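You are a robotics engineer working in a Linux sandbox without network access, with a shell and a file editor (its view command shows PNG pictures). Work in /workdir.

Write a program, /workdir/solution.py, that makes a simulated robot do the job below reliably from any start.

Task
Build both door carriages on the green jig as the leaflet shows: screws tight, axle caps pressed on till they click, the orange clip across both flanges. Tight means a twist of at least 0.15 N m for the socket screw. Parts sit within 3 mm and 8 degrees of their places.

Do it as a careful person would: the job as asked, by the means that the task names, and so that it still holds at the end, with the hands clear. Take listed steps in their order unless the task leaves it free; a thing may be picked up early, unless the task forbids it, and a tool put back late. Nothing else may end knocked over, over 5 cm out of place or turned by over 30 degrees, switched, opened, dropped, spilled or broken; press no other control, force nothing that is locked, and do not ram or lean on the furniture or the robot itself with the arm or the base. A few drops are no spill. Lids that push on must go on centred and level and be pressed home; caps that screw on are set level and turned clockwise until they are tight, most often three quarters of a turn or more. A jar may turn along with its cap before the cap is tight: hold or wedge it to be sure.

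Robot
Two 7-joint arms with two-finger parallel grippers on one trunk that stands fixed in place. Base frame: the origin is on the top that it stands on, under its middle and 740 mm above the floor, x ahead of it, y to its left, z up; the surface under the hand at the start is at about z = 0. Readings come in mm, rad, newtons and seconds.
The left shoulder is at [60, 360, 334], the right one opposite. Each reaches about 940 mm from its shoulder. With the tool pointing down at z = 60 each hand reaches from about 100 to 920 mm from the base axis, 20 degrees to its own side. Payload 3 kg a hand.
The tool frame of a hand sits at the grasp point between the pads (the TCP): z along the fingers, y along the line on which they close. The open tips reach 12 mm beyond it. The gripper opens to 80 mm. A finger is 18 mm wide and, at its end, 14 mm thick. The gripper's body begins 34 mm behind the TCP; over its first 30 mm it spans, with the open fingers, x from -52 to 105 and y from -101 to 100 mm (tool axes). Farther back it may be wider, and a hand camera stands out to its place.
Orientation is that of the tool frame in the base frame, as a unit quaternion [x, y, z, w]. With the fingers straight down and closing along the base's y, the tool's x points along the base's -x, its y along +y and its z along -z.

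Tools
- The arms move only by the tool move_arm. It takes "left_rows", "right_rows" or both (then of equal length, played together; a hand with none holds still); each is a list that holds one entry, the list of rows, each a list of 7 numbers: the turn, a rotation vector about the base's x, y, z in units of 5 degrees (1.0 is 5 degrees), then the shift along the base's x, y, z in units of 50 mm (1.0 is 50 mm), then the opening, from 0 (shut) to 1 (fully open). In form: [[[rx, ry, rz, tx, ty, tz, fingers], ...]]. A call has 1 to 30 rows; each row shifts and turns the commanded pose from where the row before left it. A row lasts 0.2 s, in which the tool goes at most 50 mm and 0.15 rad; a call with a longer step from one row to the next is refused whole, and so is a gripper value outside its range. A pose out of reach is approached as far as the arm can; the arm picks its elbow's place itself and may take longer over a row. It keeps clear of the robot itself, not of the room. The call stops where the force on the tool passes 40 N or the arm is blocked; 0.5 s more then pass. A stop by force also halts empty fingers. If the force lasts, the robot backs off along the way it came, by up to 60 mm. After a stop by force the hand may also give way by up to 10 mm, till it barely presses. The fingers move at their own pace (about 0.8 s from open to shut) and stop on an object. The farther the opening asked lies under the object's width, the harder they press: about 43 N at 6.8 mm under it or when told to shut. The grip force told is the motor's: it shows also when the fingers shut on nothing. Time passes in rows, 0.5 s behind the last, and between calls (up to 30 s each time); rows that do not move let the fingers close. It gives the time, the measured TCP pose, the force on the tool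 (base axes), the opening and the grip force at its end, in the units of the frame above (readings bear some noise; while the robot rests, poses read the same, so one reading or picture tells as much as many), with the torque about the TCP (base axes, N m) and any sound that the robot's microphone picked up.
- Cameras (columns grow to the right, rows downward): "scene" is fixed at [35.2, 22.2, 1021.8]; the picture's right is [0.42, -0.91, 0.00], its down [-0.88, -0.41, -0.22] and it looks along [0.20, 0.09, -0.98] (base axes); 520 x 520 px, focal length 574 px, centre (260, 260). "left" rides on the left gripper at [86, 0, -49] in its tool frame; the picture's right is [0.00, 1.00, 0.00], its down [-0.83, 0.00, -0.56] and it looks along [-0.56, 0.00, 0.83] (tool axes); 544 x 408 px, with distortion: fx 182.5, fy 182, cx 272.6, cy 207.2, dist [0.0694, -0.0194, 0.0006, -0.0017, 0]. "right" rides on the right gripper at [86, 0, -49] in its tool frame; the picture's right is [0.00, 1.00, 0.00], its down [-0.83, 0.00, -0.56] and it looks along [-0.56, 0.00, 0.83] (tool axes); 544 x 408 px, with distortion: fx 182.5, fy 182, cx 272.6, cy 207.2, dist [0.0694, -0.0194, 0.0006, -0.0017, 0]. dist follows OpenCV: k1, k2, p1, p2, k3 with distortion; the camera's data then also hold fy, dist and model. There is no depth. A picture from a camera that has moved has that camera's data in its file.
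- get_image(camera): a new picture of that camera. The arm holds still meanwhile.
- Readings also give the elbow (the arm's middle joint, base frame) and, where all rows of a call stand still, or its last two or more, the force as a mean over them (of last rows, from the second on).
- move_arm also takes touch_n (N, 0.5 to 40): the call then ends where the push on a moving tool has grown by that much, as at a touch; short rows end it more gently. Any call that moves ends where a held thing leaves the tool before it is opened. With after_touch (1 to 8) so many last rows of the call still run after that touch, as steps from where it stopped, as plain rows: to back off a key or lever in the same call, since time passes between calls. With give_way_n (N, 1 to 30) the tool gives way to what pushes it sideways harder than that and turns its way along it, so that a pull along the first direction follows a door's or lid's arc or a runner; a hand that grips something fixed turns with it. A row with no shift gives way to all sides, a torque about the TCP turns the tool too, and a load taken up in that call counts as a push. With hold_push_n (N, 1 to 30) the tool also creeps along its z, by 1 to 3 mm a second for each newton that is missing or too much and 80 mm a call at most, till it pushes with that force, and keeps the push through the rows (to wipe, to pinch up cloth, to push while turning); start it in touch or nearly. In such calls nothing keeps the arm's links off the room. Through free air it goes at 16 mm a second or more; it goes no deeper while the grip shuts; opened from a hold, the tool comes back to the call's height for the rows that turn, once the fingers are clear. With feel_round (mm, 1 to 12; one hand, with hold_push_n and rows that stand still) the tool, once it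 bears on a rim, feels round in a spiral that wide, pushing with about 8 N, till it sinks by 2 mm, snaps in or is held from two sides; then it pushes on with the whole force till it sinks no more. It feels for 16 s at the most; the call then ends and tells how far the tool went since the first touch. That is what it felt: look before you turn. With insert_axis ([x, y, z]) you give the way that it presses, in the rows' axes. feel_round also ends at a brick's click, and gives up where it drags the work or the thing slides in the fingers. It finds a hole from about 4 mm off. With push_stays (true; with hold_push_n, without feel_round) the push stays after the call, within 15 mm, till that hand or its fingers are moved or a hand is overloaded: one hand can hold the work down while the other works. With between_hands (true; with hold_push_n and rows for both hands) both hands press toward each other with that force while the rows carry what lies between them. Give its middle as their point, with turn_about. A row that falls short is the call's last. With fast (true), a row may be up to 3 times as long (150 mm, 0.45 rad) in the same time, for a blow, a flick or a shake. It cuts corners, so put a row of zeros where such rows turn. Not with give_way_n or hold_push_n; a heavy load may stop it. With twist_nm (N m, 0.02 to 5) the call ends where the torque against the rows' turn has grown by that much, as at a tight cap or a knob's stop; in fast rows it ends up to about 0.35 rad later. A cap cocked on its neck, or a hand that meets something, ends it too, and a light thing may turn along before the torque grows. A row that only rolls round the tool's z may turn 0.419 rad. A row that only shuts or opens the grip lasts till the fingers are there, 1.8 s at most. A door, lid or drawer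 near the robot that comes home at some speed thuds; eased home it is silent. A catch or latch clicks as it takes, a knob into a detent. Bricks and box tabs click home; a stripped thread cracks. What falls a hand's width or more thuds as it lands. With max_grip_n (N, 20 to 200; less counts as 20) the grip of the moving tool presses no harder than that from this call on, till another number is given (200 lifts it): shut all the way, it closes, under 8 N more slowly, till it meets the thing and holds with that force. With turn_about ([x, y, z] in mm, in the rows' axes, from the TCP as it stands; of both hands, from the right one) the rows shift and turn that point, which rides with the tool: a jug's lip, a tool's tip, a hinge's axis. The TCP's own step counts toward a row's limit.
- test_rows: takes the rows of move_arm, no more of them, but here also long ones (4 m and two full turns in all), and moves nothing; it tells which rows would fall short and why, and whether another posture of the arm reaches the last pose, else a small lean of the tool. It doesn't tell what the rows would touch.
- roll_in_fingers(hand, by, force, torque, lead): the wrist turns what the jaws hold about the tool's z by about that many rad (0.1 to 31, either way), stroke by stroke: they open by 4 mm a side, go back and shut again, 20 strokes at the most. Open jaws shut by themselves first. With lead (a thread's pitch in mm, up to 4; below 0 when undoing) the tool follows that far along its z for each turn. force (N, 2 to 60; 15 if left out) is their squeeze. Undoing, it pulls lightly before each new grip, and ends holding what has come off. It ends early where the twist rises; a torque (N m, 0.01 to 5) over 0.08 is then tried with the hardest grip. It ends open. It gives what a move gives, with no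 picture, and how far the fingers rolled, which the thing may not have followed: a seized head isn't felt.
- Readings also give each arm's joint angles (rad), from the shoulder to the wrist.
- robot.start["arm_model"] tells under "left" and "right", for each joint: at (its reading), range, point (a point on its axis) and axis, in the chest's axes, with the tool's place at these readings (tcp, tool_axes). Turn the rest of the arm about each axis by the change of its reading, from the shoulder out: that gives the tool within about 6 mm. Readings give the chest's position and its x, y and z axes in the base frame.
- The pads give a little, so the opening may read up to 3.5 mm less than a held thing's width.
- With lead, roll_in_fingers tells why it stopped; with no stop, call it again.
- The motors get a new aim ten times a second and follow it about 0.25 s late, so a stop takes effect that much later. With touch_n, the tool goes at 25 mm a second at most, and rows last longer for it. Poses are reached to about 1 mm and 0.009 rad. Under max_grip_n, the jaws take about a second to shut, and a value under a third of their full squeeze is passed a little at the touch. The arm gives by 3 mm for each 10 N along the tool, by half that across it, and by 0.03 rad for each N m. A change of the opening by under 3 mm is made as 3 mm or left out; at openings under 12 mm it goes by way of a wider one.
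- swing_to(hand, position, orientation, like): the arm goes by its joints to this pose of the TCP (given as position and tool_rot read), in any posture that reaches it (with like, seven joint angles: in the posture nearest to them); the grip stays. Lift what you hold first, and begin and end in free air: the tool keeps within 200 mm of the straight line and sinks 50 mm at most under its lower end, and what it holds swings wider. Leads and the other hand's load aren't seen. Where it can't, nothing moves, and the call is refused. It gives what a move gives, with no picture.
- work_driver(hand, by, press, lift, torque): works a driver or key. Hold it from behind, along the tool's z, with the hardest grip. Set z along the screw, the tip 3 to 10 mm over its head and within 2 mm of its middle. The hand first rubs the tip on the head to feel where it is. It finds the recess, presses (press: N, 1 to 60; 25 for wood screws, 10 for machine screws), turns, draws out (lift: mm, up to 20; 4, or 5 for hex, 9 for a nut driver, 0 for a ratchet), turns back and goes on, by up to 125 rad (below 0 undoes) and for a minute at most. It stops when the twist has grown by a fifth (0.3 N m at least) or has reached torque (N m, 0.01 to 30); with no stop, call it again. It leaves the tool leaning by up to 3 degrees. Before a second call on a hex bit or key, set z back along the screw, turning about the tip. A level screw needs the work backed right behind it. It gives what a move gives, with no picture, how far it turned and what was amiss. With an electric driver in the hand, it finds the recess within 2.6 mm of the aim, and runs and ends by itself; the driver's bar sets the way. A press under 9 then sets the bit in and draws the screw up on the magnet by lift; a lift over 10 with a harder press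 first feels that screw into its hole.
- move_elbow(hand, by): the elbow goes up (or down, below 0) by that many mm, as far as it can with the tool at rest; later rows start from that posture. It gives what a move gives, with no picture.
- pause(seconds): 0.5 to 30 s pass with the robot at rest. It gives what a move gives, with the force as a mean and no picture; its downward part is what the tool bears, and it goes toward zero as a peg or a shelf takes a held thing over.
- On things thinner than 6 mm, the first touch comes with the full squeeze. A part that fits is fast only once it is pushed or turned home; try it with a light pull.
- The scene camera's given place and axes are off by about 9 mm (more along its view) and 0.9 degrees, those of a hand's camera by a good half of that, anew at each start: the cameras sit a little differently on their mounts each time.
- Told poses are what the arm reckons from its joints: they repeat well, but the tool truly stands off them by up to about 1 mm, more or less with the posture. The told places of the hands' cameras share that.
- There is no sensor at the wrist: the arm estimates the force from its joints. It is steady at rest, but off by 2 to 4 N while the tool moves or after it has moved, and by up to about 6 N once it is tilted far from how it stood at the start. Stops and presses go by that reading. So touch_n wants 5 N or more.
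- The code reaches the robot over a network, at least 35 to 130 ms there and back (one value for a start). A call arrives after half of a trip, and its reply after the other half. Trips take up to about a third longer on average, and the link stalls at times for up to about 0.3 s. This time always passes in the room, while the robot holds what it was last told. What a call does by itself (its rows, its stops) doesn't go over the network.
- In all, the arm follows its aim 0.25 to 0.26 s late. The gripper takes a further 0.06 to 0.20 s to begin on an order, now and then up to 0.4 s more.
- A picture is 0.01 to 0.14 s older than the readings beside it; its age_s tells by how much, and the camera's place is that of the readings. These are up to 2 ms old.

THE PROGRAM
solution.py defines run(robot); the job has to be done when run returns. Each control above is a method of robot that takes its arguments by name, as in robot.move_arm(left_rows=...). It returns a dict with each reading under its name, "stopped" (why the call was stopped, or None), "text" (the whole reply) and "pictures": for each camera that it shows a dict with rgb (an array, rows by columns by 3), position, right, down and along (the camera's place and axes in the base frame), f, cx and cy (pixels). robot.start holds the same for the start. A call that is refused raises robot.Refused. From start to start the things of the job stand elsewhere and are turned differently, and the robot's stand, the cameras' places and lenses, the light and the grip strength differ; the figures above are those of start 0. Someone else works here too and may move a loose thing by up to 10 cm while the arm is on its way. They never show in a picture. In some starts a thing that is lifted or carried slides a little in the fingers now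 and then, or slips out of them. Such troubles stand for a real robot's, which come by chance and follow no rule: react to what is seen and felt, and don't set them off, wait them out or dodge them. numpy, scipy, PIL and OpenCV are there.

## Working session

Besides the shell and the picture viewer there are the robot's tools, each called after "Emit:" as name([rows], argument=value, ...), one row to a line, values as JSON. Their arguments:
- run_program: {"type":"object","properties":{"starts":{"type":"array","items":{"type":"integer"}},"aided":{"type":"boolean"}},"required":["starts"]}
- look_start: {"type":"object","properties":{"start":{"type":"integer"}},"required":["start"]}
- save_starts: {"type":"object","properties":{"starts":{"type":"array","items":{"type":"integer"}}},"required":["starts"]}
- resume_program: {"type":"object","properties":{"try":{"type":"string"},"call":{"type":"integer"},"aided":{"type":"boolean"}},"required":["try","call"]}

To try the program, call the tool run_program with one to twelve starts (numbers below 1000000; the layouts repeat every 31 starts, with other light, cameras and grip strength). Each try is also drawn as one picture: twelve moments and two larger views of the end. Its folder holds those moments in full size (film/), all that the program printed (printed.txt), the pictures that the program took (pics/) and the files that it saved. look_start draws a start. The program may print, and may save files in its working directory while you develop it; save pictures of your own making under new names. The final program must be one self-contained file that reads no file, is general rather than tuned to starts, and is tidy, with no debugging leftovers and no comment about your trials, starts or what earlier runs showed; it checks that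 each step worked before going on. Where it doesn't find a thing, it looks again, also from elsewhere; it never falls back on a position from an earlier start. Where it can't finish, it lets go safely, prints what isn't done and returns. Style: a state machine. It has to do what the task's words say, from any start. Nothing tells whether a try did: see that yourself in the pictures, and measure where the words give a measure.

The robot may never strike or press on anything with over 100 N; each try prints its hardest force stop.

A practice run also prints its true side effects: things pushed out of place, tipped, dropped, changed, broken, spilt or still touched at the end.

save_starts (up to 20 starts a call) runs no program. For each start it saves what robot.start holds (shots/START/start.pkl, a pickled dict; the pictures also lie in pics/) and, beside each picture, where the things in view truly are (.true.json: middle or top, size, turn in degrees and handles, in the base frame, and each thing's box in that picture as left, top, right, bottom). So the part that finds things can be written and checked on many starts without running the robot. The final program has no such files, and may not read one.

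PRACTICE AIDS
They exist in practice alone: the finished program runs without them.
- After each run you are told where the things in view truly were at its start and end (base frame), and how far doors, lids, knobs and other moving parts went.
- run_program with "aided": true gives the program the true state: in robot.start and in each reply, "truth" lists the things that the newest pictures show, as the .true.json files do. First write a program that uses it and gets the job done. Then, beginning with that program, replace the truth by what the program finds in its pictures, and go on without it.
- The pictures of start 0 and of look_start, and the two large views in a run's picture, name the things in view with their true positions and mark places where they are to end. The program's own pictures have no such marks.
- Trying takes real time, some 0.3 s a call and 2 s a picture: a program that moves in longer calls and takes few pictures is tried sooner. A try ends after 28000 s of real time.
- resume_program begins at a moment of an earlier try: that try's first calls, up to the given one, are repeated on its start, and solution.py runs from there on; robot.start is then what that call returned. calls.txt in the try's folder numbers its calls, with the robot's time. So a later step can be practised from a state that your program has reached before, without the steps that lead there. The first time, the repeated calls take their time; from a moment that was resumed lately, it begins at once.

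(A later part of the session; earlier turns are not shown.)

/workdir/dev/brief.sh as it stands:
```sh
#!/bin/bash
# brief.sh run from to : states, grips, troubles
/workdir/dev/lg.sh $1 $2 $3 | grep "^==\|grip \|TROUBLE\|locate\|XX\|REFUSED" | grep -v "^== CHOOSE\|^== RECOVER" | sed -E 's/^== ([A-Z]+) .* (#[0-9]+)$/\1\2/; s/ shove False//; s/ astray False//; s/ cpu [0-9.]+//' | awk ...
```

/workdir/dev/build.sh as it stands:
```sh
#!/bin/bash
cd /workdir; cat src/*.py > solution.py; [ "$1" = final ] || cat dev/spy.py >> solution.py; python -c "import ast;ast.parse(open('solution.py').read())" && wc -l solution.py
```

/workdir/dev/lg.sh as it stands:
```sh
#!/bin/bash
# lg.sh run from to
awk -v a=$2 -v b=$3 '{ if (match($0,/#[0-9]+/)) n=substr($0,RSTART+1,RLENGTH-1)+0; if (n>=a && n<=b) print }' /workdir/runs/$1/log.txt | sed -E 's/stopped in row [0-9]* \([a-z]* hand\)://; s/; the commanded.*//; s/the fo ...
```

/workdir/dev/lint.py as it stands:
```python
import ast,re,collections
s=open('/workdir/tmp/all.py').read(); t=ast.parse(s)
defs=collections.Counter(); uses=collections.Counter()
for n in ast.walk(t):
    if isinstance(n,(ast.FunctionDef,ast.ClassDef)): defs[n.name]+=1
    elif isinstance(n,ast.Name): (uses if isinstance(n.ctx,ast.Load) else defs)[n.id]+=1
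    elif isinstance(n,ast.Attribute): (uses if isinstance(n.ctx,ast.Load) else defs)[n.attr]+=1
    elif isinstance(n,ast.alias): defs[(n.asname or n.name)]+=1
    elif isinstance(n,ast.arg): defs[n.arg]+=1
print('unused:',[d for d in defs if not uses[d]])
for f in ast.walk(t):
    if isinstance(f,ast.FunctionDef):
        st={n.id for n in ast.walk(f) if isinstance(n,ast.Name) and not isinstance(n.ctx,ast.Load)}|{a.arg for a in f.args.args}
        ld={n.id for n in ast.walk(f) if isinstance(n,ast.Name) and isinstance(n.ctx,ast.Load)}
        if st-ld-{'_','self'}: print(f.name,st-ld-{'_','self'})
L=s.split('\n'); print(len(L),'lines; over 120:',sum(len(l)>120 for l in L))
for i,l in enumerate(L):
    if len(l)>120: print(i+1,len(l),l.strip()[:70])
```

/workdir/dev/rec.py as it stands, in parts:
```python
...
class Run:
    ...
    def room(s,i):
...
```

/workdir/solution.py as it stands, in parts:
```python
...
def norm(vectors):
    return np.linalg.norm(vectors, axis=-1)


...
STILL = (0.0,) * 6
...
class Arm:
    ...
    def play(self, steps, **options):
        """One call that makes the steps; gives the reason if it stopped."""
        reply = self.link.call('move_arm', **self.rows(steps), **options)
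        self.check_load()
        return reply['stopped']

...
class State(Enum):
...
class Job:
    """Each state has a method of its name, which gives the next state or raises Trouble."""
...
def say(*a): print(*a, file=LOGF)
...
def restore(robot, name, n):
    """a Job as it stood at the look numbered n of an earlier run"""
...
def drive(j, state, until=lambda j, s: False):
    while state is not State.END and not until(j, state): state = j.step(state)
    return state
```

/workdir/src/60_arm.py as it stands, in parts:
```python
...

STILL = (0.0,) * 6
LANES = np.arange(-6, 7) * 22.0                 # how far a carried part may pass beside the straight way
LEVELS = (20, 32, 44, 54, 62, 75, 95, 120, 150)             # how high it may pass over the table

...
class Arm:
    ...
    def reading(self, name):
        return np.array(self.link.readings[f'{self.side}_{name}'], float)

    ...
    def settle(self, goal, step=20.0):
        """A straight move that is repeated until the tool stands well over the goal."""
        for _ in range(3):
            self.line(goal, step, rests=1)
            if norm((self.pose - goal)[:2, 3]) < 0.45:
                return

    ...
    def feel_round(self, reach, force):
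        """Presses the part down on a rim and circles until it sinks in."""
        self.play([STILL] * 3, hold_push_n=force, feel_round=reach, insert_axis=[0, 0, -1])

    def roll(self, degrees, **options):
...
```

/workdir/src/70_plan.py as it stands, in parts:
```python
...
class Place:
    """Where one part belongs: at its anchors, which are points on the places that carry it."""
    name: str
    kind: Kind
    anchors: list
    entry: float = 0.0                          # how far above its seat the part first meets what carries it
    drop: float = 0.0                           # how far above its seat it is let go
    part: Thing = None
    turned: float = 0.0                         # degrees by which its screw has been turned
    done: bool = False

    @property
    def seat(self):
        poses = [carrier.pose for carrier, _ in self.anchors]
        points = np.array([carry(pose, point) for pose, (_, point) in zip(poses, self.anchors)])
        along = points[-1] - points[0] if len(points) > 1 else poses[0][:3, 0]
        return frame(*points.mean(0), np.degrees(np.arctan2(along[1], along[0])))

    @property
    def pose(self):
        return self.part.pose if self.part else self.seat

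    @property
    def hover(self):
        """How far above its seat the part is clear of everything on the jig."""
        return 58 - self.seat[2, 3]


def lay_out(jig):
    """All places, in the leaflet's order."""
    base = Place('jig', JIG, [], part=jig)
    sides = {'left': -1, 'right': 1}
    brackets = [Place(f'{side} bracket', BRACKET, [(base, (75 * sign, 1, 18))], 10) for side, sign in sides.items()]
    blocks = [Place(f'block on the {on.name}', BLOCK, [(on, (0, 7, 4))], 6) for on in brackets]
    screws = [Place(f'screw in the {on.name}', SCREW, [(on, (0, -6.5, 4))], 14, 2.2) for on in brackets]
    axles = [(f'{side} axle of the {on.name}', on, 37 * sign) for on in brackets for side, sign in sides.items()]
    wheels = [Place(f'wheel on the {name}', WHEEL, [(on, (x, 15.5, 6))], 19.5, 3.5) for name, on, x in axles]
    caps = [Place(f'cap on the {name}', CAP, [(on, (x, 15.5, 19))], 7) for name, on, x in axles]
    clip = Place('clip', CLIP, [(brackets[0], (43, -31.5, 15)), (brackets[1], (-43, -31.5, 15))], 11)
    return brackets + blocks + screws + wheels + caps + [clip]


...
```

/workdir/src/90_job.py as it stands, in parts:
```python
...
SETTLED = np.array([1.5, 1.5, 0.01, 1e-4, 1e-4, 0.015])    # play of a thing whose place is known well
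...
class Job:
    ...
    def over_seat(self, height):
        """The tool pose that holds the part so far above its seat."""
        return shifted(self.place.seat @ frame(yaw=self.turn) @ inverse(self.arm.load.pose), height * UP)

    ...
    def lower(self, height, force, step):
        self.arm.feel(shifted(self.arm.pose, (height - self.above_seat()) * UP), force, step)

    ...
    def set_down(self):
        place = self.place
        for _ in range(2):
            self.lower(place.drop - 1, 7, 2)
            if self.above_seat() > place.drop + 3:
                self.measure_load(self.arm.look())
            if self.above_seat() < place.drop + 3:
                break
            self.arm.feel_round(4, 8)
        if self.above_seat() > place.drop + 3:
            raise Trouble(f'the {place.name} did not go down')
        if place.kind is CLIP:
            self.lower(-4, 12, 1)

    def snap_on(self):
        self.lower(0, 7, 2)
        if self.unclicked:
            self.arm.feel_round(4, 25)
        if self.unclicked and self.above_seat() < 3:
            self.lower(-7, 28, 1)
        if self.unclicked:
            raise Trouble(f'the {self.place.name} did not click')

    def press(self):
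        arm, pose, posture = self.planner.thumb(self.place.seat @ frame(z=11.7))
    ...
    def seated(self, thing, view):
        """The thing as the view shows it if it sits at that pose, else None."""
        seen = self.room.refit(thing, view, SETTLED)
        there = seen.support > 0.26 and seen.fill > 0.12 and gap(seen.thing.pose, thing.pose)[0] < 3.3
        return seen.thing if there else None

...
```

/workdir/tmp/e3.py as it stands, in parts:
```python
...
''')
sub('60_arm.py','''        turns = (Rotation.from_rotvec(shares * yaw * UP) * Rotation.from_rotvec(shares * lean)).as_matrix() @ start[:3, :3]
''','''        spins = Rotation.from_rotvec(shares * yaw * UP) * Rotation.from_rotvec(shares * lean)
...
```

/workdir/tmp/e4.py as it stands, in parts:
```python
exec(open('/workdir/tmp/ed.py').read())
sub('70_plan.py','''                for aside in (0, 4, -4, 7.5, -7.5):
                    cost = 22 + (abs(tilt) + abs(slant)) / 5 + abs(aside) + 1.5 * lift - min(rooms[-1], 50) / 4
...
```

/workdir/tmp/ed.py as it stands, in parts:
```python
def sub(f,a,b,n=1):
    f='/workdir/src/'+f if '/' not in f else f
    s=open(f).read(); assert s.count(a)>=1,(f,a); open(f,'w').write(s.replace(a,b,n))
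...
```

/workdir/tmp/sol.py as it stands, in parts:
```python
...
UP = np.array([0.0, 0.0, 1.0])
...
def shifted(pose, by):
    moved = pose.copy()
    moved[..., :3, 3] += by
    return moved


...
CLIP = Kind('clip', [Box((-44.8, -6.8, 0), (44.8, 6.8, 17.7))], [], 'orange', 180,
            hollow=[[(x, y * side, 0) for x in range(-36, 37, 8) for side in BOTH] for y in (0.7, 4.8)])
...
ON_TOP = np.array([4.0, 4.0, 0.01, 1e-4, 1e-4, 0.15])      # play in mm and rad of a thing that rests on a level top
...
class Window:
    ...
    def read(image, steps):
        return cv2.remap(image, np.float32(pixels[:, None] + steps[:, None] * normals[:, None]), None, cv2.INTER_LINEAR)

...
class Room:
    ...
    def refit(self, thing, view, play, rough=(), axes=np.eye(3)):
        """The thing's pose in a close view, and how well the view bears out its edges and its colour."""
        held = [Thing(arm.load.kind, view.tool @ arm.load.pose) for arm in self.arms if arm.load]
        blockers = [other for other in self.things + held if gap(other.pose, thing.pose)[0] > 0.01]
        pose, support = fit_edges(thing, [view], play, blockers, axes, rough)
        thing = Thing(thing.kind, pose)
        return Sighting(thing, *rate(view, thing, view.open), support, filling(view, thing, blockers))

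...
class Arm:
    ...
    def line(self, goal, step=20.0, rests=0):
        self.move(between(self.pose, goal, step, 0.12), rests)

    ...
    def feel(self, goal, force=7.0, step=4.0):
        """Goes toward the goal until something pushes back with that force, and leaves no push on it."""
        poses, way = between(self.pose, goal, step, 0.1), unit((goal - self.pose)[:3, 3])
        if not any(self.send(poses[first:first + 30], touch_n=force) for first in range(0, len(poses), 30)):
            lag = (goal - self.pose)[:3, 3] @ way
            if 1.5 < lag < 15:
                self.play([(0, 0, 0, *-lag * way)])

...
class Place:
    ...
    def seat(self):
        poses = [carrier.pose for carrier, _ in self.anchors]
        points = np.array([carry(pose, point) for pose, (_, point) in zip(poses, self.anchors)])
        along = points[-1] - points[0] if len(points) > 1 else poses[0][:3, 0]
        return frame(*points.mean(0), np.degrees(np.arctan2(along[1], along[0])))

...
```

```bash
cd /workdir; cat tmp/ed.py; cat tmp/x4.py; python - <<'E'
exec(open('/workdir/tmp/ed.py').read())
f='/workdir/src/90_job.py'
s=open(f).read()
a='''        if place.kind is CLIP:
            self.lower(-4, 12, 1)

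'''
b='''        if place.kind is CLIP:
            self.centre_clip()
            self.lower(-4, 12, 1)

    def centre_clip(self):
        """Slides the clip to its place along the flanges, where nothing guides it."""
        arm, along = self.arm, self.place.seat[:3, 0]
        off = along @ (self.over_seat(0) - arm.pose)[:3, 3]
        if abs(off) > 1.2:
            arm.line(shifted(arm.pose, 4 * UP))
            arm.feel(shifted(arm.pose, off * along), 9, 2)

'''
assert s.count(a)==1; s=s.replace(a,b)
a='''        seen = self.room.refit(thing, view, SETTLED)
        there ='''
b='''        play, rough = (ON_TOP, (16, 8, 4)) if thing.kind is CLIP else (SETTLED, ())      # a clip can slide far
        seen = self.room.refit(thing, view, play, rough)
        there ='''
assert s.count(a)==1; s=s.replace(a,b)
open(f,'w').write(s)
E
sed -n 708,732p runs/045_start73/calls.txt | cut -c1-160; ls runs | tail -5
```

```text
def sub(f,a,b,n=1):
    f='/workdir/src/'+f if '/' not in f else f
    s=open(f).read(); assert s.count(a)>=1,(f,a); open(f,'w').write(s.replace(a,b,n))
def cut(f,a,b,new):
    """replace from a up to (not including) b; b None = end"""
    f='/workdir/src/'+f if '/' not in f else f
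    s=open(f).read(); i=s.index(a); j=len(s) if b is None else s.index(b,i+1); open(f,'w').write(s[:i]+new+s[j:])

# ---- experiment: caps let go before they click
XC = {'n': 0}
_snap = Job.snap_on
def snap_on(s):
    XC['n'] += 1
    if XC['n'] in (1, 3):
        if XC['n'] == 3: s.lower(0, 7, 2)
        if s.unclicked:
            say('  XX cap let go at', round(s.above_seat(), 1)); s.arm.grip(23); raise Dropped('forced')
    _snap(s)
Job.snap_on = snap_on
708 978.2 s get_image
709 979.2 s move_arm
710 981.0 s move_arm
711 984.2 s move_arm
712 985.2 s move_arm
713 986.8 s move_arm
714 986.8 s get_image
715 987.2 s test_rows
716 990.6 s move_arm
717 990.6 s test_rows
718 990.7 s get_image
719 992.0 s move_arm
720 992.9 s move_arm
721 994.9 s move_arm
722 996.1 s move_arm
723 996.1 s get_image
724 997.4 s move_arm
725 1003.4 s move_arm
726 1003.4 s get_image
727 1004.5 s move_arm
728 1004.5 s get_image
729 1005.6 s move_arm
730 1006.6 s move_arm
731 1008.3 s move_arm
732 1008.4 s get_image
045_start70
045_start71
045_start72
045_start73
045_start82
```

```bash
cd /workdir; cat > tmp/x5.py <<'E'

# ---- experiment: the clip is dragged along the flanges
XC = {'n': 0}
_centre = Job.centre_clip
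def centre_clip(s):
    XC['n'] += 1
    along = s.place.seat[:3, 0]
    s.arm.feel(shifted(s.arm.pose, 9 * along * (1 if XC['n'] == 1 else -1)), 15, 2)
    s.arm.play([STILL] * 3, hold_push_n=8)
    say('  XX dragged', XC['n'])
    if XC['n'] > 1: _centre(s)
Job.centre_clip = centre_clip
def _run(robot):
    j = restore(robot, '045_start73', 714); drive(j, State.CHOOSE)
E
dev/build.sh; cat tmp/x5.py >> solution.py
```

```text
2569 solution.py
```

Emit:
resume_program(try="045_start73", call=714, aided=true)

```text
start 73: the program ran to its end; ended at 1228 s after 163 calls; force stops 0; side effects: none; picture: runs/046_start73/film.png
truly, at the start (base frame, mm): roller bracket middle [173.0, 68.0, 13.0], turned -106.0 degrees; anti-jump block middle [444.0, -165.0, 11.0], turned 7.0 degrees; door wheel middle [511.0, 335.0, 6.0], turned -10.0 degrees; roller bracket middle [424.0, 190.0, 13.0], turned -149.0 degrees; anti-jump block middle [216.0, -486.0, 11.0], turned 63.0 degrees; door wheel middle [413.0, -69.0, 6.0], turned 4.0 degrees; door wheel middle [182.0, 200.0, 6.0], turned 168.0 degrees; pair clip middle [419.0, -271.0, 9.0], turned -179.0 degrees; socket screw middle [405.0, -378.0, 5.0], turned -23.0 degrees; axle cap middle [255.0, -317.0, 6.0], turned 162.0 degrees; socket screw middle [371.0, -330.0, 5.0], turned -72.0 degrees; axle cap middle [228.0, -201.0, 6.0], turned -46.0 degrees; axle cap middle [310.0, -323.0, 6.0], turned 61.0 degrees; hex key middle [483.0, -488.0, 54.0], turned -74.0 degrees; screw holder middle [469.0, -440.0, 16.0], turned -74.0 degrees; leaflet middle [617.0, -74.0, 133.0], turned -88.0 degrees
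truly, at the end (base frame, mm): roller bracket middle [316.0, -195.0, 31.0], turned -90.0 degrees; anti-jump block middle [324.0, -46.0, 33.0], turned -90.0 degrees; door wheel middle [332.0, -231.0, 30.0], turned 58.0 degrees; door wheel middle [332.0, -82.0, 30.0], turned -71.0 degrees; roller bracket middle [317.0, -45.0, 31.0], turned -90.0 degrees; anti-jump block middle [323.0, -194.0, 33.0], turned -90.0 degrees; door wheel middle [332.0, -8.0, 30.0], turned -117.0 degrees; door wheel middle [332.0, -158.0, 30.0], turned 167.0 degrees; pair clip middle [285.0, -120.0, 42.0], turned 90.0 degrees; socket screw middle [310.0, -45.0, 31.0], turned -23.0 degrees; axle cap middle [332.0, -82.0, 43.0], turned 128.0 degrees; axle cap middle [332.0, -232.0, 43.0], turned -93.0 degrees; socket screw middle [310.0, -195.0, 31.0], turned -17.0 degrees; axle cap middle [332.0, -8.0, 43.0], turned -121.0 degrees; axle cap middle [332.0, -158.0, 43.0], turned -150.0 degrees; hex key middle [483.0, -488.0, 54.0], turned -74.0 degrees
Both carriages are built.
clock 1228 real 395 cpu 22 calls 877 stage 2 search 2 inspect 4 shove 0 approach 5
#743 CHECK clip: the clip does not sit in its place
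#813 CHECK clip: the clip does not sit in its place
```

```bash
cd /workdir; dev/brief.sh 046_start73 714 900; dev/lg.sh 046_start73 730 745; dev/lg.sh 046_start73 798 816
```

```text
 grip clip [418.3,-271.3,8.8] left direct=True yaw 1 tilt -0 at [0,0,16] w 14 op 29.0 cost 1.8
APPROACH#714 PICK#718 CARRY#725 FIT#729 
 XX dragged 1
CHECK#740 
 !! TROUBLE the clip does not sit in its place
SEARCH#743 INSPECT#745 
 locate clip [285.6,-129.4,41.5] tilt 1 out 0.64 sup 0.71 shown 0.99 TRUE d=[0.4,0.4,0.5] yaw=90.0 tilt=0
 grip clip [285.6,-129.4,41.5] left direct=False yaw -90 tilt -0 astray True at [0,0,16.3] w 14 op 29.0 cost 3.7
APPROACH#751 PICK#755 STAGE#761 INSPECT#767 
 locate clip [150.2,-120,8.8] tilt 0 out 0.91 sup 0.57 shown 1.00 TRUE d=[0.8,0,0.2] yaw=90.0 tilt=0
 grip clip [150.2,-120,8.8] left direct=True yaw 90 tilt -0 at [0,0,16] w 14 op 29.0 cost 2.2
APPROACH#773 PICK#778 CARRY#783 FIT#792 
 XX dragged 2
CHECK#810 
 !! TROUBLE the clip does not sit in its place
SEARCH#813 INSPECT#815 
 locate clip [284.5,-115,41.8] tilt 1 out 0.76 sup 0.71 shown 1.00 TRUE d=[0.5,0,0.2] yaw=-90.0 tilt=0
 grip clip [284.5,-115,41.8] left direct=False yaw -90 tilt -0 astray True at [0,0,16.2] w 14 op 29.0 cost 1.0
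APPROACH#821 PICK#825 STAGE#832 INSPECT#838 
 locate clip [151,-119.5,9] tilt 1 out 0.90 sup 0.65 shown 1.00 TRUE d=[0,-0.5,0] yaw=-90.0 tilt=0
 grip clip [151,-119.5,8.8] left direct=True yaw 90 tilt -0 at [0,0,16] w 14 op 29.0 cost 1.9
APPROACH#844 PICK#848 CARRY#853 FIT#859 
 XX dragged 3
CHECK#871 REVIEW#872 FINISH#874 
 #730 look l [3]
 refit clip ['STEADY'] moved [0.1,0,0.1] turn [0,0,0] sup 0.68 out 0.79 fill 1.00 -> [284.4,-119.5,57.2] -90.2 TRUE d=[0.6,-0.5,-0.2] yaw=90.0 tilt=1
 refit clip ['SLID'] moved [0.1,0,0.3] turn [0,0,0] sup 0.69 out 0.78 fill 0.99 -> [284.4,-119.5,57.4] -90.2 TRUE d=[0.6,-0.5,-0.4] yaw=90.0 tilt=1
 refit bracket ['SETTLED'] moved [-0.2,0.2,0] turn [0,0,-0.2] sup 0.72 out 0.40 fill 0.61 -> [315.5,-194.8,31] -90.0 TRUE d=[0.5,-0.2,0] yaw=-90.0 tilt=0
 refit bracket ['SETTLED'] moved [-0.1,0.4,0] turn [0,0,0.2] sup 0.58 out 0.46 fill 0.65 -> [315.6,-44.3,31] -89.9 TRUE d=[1.4,-0.7,0] yaw=-90.0 tilt=0
 #731 1007.8 l n=2  at [285.3,-121,64] F[1,-1.6,-1.3] op 13.6  
 #732 1008.8 l n=2  at [285.5,-120.1,64.4] F[0.3,-0.9,-1.3] op 13.6  
 #733 1011.4 l n=9 {'touch_n': 7} at [285.7,-119.7,48.9] F[-0.4,1.2,0.3] op 13.6  [" TOUCH
 #734 1012.9 l n=5 {'touch_n': 15} at [285.7,-129.1,48.9] F[0.1,0.9,-2.2] op 13.6  
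 #735 1014.1 l n=3 {'hold_push_n': 8} at [285.9,-129.6,48.8] F[-2.8,3.6,9.8] op 13.6  
 XX dragged 1
 #736 1015.5 l n=4 {'touch_n': 12} at [285.9,-129.8,48.8] F[-4.1,6.1,16.6] op 13.6  
 #737 1016.2 l n=1  at [285.8,-129.8,48.8] F[-0.2,1.1,6.2] op 13.6  
 #738 1018.1 l n=1  at [285.8,-129.8,48.8] F[0.5,0.7,-1.9] op 20.5  
 #739 1019.7 l n=5  at [285.8,-128.7,84.4] F[0.7,-1,-0.5] op 20.5  
 #740 1020.7 l n=2  at [285.5,-130.2,88.8] F[0.3,-0.5,-0.2] op 20.5  
== CHECK clip #740
 #741 look l [4]
 refit clip ['ON_TOP'] moved [0.7,-9.6,0] turn [0,0,0.4] sup 0.66 out 0.75 fill 0.99 -> [284.9,-129.2,41.9] -89.7 TRUE d=[1.1,0.2,0.1] yaw=90.0 tilt=0
 #742 1025.1 l n=18  at [321.6,-98.4,99.9] F[0.5,0.4,-0.2] op 79.7  
 #743 look l [5]
 refit clip ['ON_TOP'] moved [1.6,-9.8,0] turn [0,0,0.4] sup 0.85 out 0.80 fill 0.98 -> [285.8,-129.4,41.9] -89.7 TRUE d=[0.2,0.4,0.1] yaw=90.0 tilt=0
 !! TROUBLE the clip does not sit in its place
== RECOVER clip #743
== CHOOSE clip #743
== SEARCH clip #743
 #744 1026.7 l n=4  at [344.4,-84.9,184] F[1.1,-0.6,0.5] op 79.7  
 #745 look l [6]
== CHOOSE clip #745
== INSPECT clip #745
 #798 1120.0 l n=3 {'hold_push_n': 8,'feel_round': 4} at [284.1,-119.9,48.5] F[14.7,-5.7,5.5] op 13.6  ['the left tool went since the first touch: [-2,0.6,-0.1]']
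 #799 1120.8 l n=1 {'touch_n': 7} at [284.1,-119.7,48.5] F[14.6,-5.3,5.6] op 13.6  
 #800 1122.3 l n=5 {'touch_n': 15} at [284.1,-112.5,48.7] F[14.7,-7.4,5.5] op 13.6  
 #801 1123.1 l n=1  at [284.1,-112.3,48.6] F[14.7,-3.7,4.6] op 13.6  
 #802 1124.3 l n=3 {'hold_push_n': 8} at [284.2,-112.3,48.6] F[11.9,-1.9,7.8] op 13.6  
 XX dragged 2
 #803 1125.1 l n=1  at [284.2,-112.1,48.8] F[13.7,-2.6,-0.9] op 13.6  
 #804 1126.4 l n=4 {'touch_n': 9} at [283.9,-115.3,48.6] F[14,4.7,2.3] op 13.6  
 #805 1127.2 l n=1  at [283.8,-115.3,48.6] F[14.1,-3.3,-0.1] op 13.6  
 #806 1128.6 l n=4 {'touch_n': 12} at [283.8,-115.2,48.5] F[12.2,0.2,9.6] op 13.6  
 #807 1129.4 l n=1  at [283.8,-115.2,48.6] F[14.2,-3.8,-0.4] op 13.6  
 #808 1131.3 l n=1  at [284.1,-115.2,48.5] F[-0.1,-0.8,0.1] op 20.5  
 #809 1132.8 l n=5  at [277.6,-114.1,87.7] F[1.4,0.2,-1.4] op 20.5  
 #810 1133.8 l n=2  at [284.4,-115.5,87.7] F[0.8,-0.1,-1] op 20.5  
== CHECK clip #810
 #811 look l [21]
 refit clip ['ON_TOP'] moved [-0.6,4.5,0] turn [0,0,0.2] sup 0.75 out 0.74 fill 0.99 -> [284.2,-115.1,41.9] -89.8 TRUE d=[0.8,0.1,0.1] yaw=-90.0 tilt=0
 #812 1137.4 l n=14  at [241.7,-119.9,99.3] F[0.9,-0.6,0] op 80.0  
 #813 look l [22]
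 refit clip ['ON_TOP'] moved [-0.4,4.6,0] turn [0,0,0] sup 0.80 out 0.61 fill 0.73 -> [284.4,-115,41.9] -90.0 TRUE d=[0.6,0,0.1] yaw=-90.0 tilt=0
 !! TROUBLE the clip does not sit in its place
== RECOVER clip #813
== CHOOSE clip #813
== SEARCH clip #813
 #814 1139.0 l n=4  at [217.8,-121.3,185.2] F[2,-0.5,-2] op 80.0  
 #815 look l [23]
== CHOOSE clip #815
== INSPECT clip #815
 #816 1140.7 l n=4  at [226.8,-114.3,95.9] F[0.9,-0.1,-1.6] op 80.0  
```

```bash
cd /workdir; dev/lg.sh 046_start73 792 798 | grep -v "refit br"; python - <<'E'
exec(open('/workdir/tmp/ed.py').read())
sub('70_plan.py','''    drop: float = 0.0                           # how far above its seat it is let go
''','''    drop: float = 0.0                           # how far above its seat it is let go
    push: float = 7.0                           # the force with which it is lowered
''')
sub('70_plan.py','''(brackets[1], (-43, -31.5, 15))], 11)''','''(brackets[1], (-43, -31.5, 15))], 11, push=13)''')
sub('90_job.py','''            self.lower(place.drop - 1, 7, 2)''','''            self.lower(place.drop - 1, place.push, 2)''')
sub('90_job.py','''            self.lower(-4, 12, 1)''','''            self.lower(-4, place.push, 1)''')
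sub('90_job.py','''        self.lower(0, 7, 2)''','''        self.lower(0, self.place.push, 2)''')
sub('90_job.py','''off * along), 9, 2)''','''off * along), 20, 2)''')
sub('60_arm.py','''        """Presses the part down on a rim and circles until it sinks in."""
        self.play([STILL] * 3, hold_push_n=force, feel_round=reach, insert_axis=[0, 0, -1])
''','''        """Presses the part down on a rim and circles until it sinks in; leaves no sideways push on it."""
        self.play([STILL] * 3, hold_push_n=force, feel_round=reach, insert_axis=[0, 0, -1])
        sideways = self.reading('wrist_force')[:2]
        if norm(sideways) > 6:
            self.play([(0, 0, 0, *GIVE * sideways, 0)])
''')
sub('60_arm.py','''STILL = (0.0,) * 6
''','''STILL = (0.0,) * 6
GIVE = 0.15                                     # how far the arm gives across the tool for each newton
''')
E
cat > tmp/x5.py <<'E'

# ---- experiment: the clip is dragged along the flanges
XC = {'n': 0}
_centre = Job.centre_clip
def centre_clip(s):
    XC['n'] += 1
    along = s.place.seat[:3, 0]
    s.arm.feel_round(4, 8)
    s.arm.feel(shifted(s.arm.pose, 7 * along), 25, 2)
    s.arm.feel_round(4, 8)
    say('  XX dragged', XC['n'])
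    _centre(s)
Job.centre_clip = centre_clip
_sd = Job.set_down
def set_down(s):
    s.arm.settle(shifted(s.arm.pose, [1.0, 0, 0])); _sd(s)
Job.set_down = set_down
def _run(robot):
    j = restore(robot, '045_start73', 714); drive(j, State.CHOOSE)
E
dev/build.sh; cat tmp/x5.py >> solution.py
```

```text
 #792 1098.6 l n=2  at [286.4,-119.1,64.3] F[-0.2,-0.1,-1.1] op 13.6  
== FIT clip #792
 #793 look l [19]
 refit clip ['STEADY'] moved [0.2,0,0.1] turn [0,0,-0.1] sup 0.64 out 0.77 fill 1.00 -> [285,-119,57.7] 89.9 TRUE d=[1,-1,0.3] yaw=-90.0 tilt=0
 refit clip ['SLID'] moved [0.2,0,0.4] turn [0,0,-0.1] sup 0.71 out 0.74 fill 1.00 -> [285,-119,58] 89.9 TRUE d=[1,-1,0] yaw=-90.0 tilt=0
 #794 1099.8 l n=2  at [286.1,-119,63.1] F[0,0.4,-1.4] op 13.6  
 #795 1100.7 l n=2  at [286.1,-119.8,64.4] F[0.6,0.3,-1.1] op 13.6  
 #796 1102.3 l n=9 {'touch_n': 7} at [286.1,-120.1,58.3] F[-0.2,0.6,0.7] op 13.6  [" TOUCH
 #797 look l [20]
 refit clip ['STEADY'] moved [0.2,-0.1,0.1] turn [0,0,-0.1] sup 0.64 out 0.76 fill 0.99 -> [285.1,-120.1,51.4] 90.0 TRUE d=[0.9,-0.9,-0.4] yaw=-90.0 tilt=0
 refit clip ['SLID'] moved [0.2,0,0.5] turn [0,0,0] sup 0.67 out 0.73 fill 0.99 -> [285.1,-120.1,51.8] 90.0 TRUE d=[0.9,-0.9,-0.8] yaw=-90.0 tilt=0
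 #798 1120.0 l n=3 {'hold_push_n': 8,'feel_round': 4} at [284.1,-119.9,48.5] F[14.7,-5.7,5.5] op 13.6  ['the left tool went since the first touch: [-2,0.6,-0.1]']
2574 solution.py
```

Emit:
resume_program(try="045_start73", call=714, aided=true)

```text
start 73: the program ran to its end; ended at 1055 s after 35 calls; force stops 0; side effects: none; picture: runs/047_start73/film.png
truly, at the start (base frame, mm): roller bracket middle [173.0, 68.0, 13.0], turned -106.0 degrees; anti-jump block middle [444.0, -165.0, 11.0], turned 7.0 degrees; door wheel middle [511.0, 335.0, 6.0], turned -10.0 degrees; roller bracket middle [424.0, 190.0, 13.0], turned -149.0 degrees; anti-jump block middle [216.0, -486.0, 11.0], turned 63.0 degrees; door wheel middle [413.0, -69.0, 6.0], turned 4.0 degrees; door wheel middle [182.0, 200.0, 6.0], turned 168.0 degrees; pair clip middle [419.0, -271.0, 9.0], turned -179.0 degrees; socket screw middle [405.0, -378.0, 5.0], turned -23.0 degrees; axle cap middle [255.0, -317.0, 6.0], turned 162.0 degrees; socket screw middle [371.0, -330.0, 5.0], turned -72.0 degrees; axle cap middle [228.0, -201.0, 6.0], turned -46.0 degrees; axle cap middle [310.0, -323.0, 6.0], turned 61.0 degrees; hex key middle [483.0, -488.0, 54.0], turned -74.0 degrees; screw holder middle [469.0, -440.0, 16.0], turned -74.0 degrees; leaflet middle [617.0, -74.0, 133.0], turned -88.0 degrees
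truly, at the end (base frame, mm): roller bracket middle [317.0, -195.0, 31.0], turned -90.0 degrees; anti-jump block middle [324.0, -46.0, 33.0], turned -90.0 degrees; door wheel middle [332.0, -232.0, 30.0], turned 57.0 degrees; door wheel middle [333.0, -82.0, 30.0], turned -71.0 degrees; roller bracket middle [317.0, -45.0, 31.0], turned -90.0 degrees; anti-jump block middle [324.0, -194.0, 33.0], turned -90.0 degrees; door wheel middle [332.0, -8.0, 30.0], turned -116.0 degrees; door wheel middle [333.0, -158.0, 30.0], turned 167.0 degrees; pair clip middle [286.0, -119.0, 42.0], turned 90.0 degrees; socket screw middle [310.0, -45.0, 31.0], turned -23.0 degrees; axle cap middle [332.0, -82.0, 43.0], turned 128.0 degrees; axle cap middle [332.0, -232.0, 43.0], turned -93.0 degrees; socket screw middle [310.0, -195.0, 31.0], turned -18.0 degrees; axle cap middle [332.0, -8.0, 43.0], turned -120.0 degrees; axle cap middle [332.0, -158.0, 43.0], turned -150.0 degrees; hex key middle [483.0, -488.0, 54.0], turned -74.0 degrees
Both carriages are built.
clock 1055 real 113 cpu 2 calls 749 stage 0 search 0 inspect 0 shove 0 approach 1
```

```bash
cd /workdir; dev/lg.sh 047_start73 728 750 | grep -v "refit [bwsc][rlhca][aoerp]"
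```

```text
 #728 look l [3]
 refit clip ['STEADY'] moved [0,0,0.1] turn [0,0,0] sup 0.65 out 0.80 fill 0.99 -> [284.5,-120.2,56.7] -90.2 TRUE d=[0.5,0.2,0.3] yaw=90.0 tilt=0
 refit clip ['SLID'] moved [0.1,0.1,0.3] turn [0,0,0] sup 0.67 out 0.78 fill 1.00 -> [284.5,-120.2,56.9] -90.2 TRUE d=[0.5,0.2,0.1] yaw=90.0 tilt=0
 #729 1005.8 l n=2  at [285.7,-120.3,63.9] F[0.1,-0.9,-0.2] op 13.6  
 #730 1006.8 l n=2  at [285.7,-120.3,63.9] F[0.2,-0.9,-0.3] op 13.6  
 #731 1007.8 l n=2  at [287.4,-119.7,64.1] F[0,-1,-0.4] op 13.6  
 #732 1008.8 l n=2  at [287.2,-120.9,64] F[-0.4,-0.5,-0.5] op 13.6  
 #733 1010.9 l n=8 {'touch_n': 13} at [286.2,-121.1,49] F[-3.4,1.1,1.5] op 13.6  
 #734 1016.7 l n=3 {'hold_push_n': 8,'feel_round': 4} at [284.1,-120.1,49.1] F[-0.2,-0.6,0] op 13.6  ['the left tool went since the first touch: [-1.8,1,0]',' it sank and bears again,or is held from t
 #735 1018.1 l n=4 {'touch_n': 25} at [284.2,-127.2,49.2] F[1.5,-0.2,-0.1] op 13.6  
 #736 1035.0 l n=3 {'hold_push_n': 8,'feel_round': 4} at [285.7,-133.1,48.8] F[-4.9,-1.2,9.3] op 13.6  ['the left tool went since the first touch: [1.1,-5.4,-0.1]']
 XX dragged 1
 #737 1035.8 l n=1  at [286.1,-131.2,49.2] F[-3.2,-0.7,0.8] op 13.6  
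 #738 1036.8 l n=2  at [286.2,-132.9,52.2] F[-3.1,0.4,-0.6] op 13.6  
 #739 1038.8 l n=7 {'touch_n': 20} at [286,-119.8,53] F[-2.4,-0.9,-0.5] op 13.6  
 #740 1040.9 l n=8 {'touch_n': 13} at [286,-120,49] F[-2,2.9,10.1] op 13.6  
 #741 1041.7 l n=1  at [286.2,-119.1,49] F[-0.6,-1.3,0.2] op 13.6  
 #742 1043.2 l n=1  at [286.2,-119.1,48.9] F[0.8,-0.6,-0.5] op 20.5  
 #743 1044.7 l n=5  at [286.3,-119,88.4] F[0.1,0.3,-0.7] op 20.5  
== CHECK clip #743
 #744 look l [4]
 refit clip ['ON_TOP'] moved [0.9,0.6,0] turn [0,0,0.1] sup 0.63 out 0.75 fill 1.00 -> [285.2,-119.3,41.9] -89.9 TRUE d=[0.8,0.3,0.1] yaw=90.0 tilt=0
== CHOOSE clip #744
== REVIEW None #744
 #745 1046.4 l n=4  at [317.6,-85,108.2] F[-0.9,0.9,-0.8] op 79.7  
 #746 look l [5]
 refit clip ['ON_TOP'] moved [-0.1,-0.1,0] turn [0,0,-0.1] sup 0.83 out 0.54 fill 0.59 -> [285.1,-119.4,41.9] -90.0 TRUE d=[0.9,0.4,0.1] yaw=90.0 tilt=0
== FINISH None #746
 #747 1051.4 l n=21  at [372.2,582.7,256.7] F[1.3,-0.3,-0.2] op 79.7  
 #748 1053.5 swing l n=0  at [349.3,601.5,260.1] F[-0.1,0.1,-0.4] op 79.7  
 #749 1055.0 l n=5  at [244.7,654.6,269.8] F[1.4,-0.5,-0.7] op 79.7  
```

```bash
cd /workdir; cp -r src tmp/src_v6; cat src/*.py > tmp/all.py; python dev/lint.py; dev/build.sh
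```

```text
unused: ['run', '__init__', 'survey', 'choose', 'inspect', 'approach', 'pick', 'press', 'check', 'tighten', 'review', 'finish', '_']
edges {'eye'}
2482 lines; over 120: 0
2574 solution.py
```

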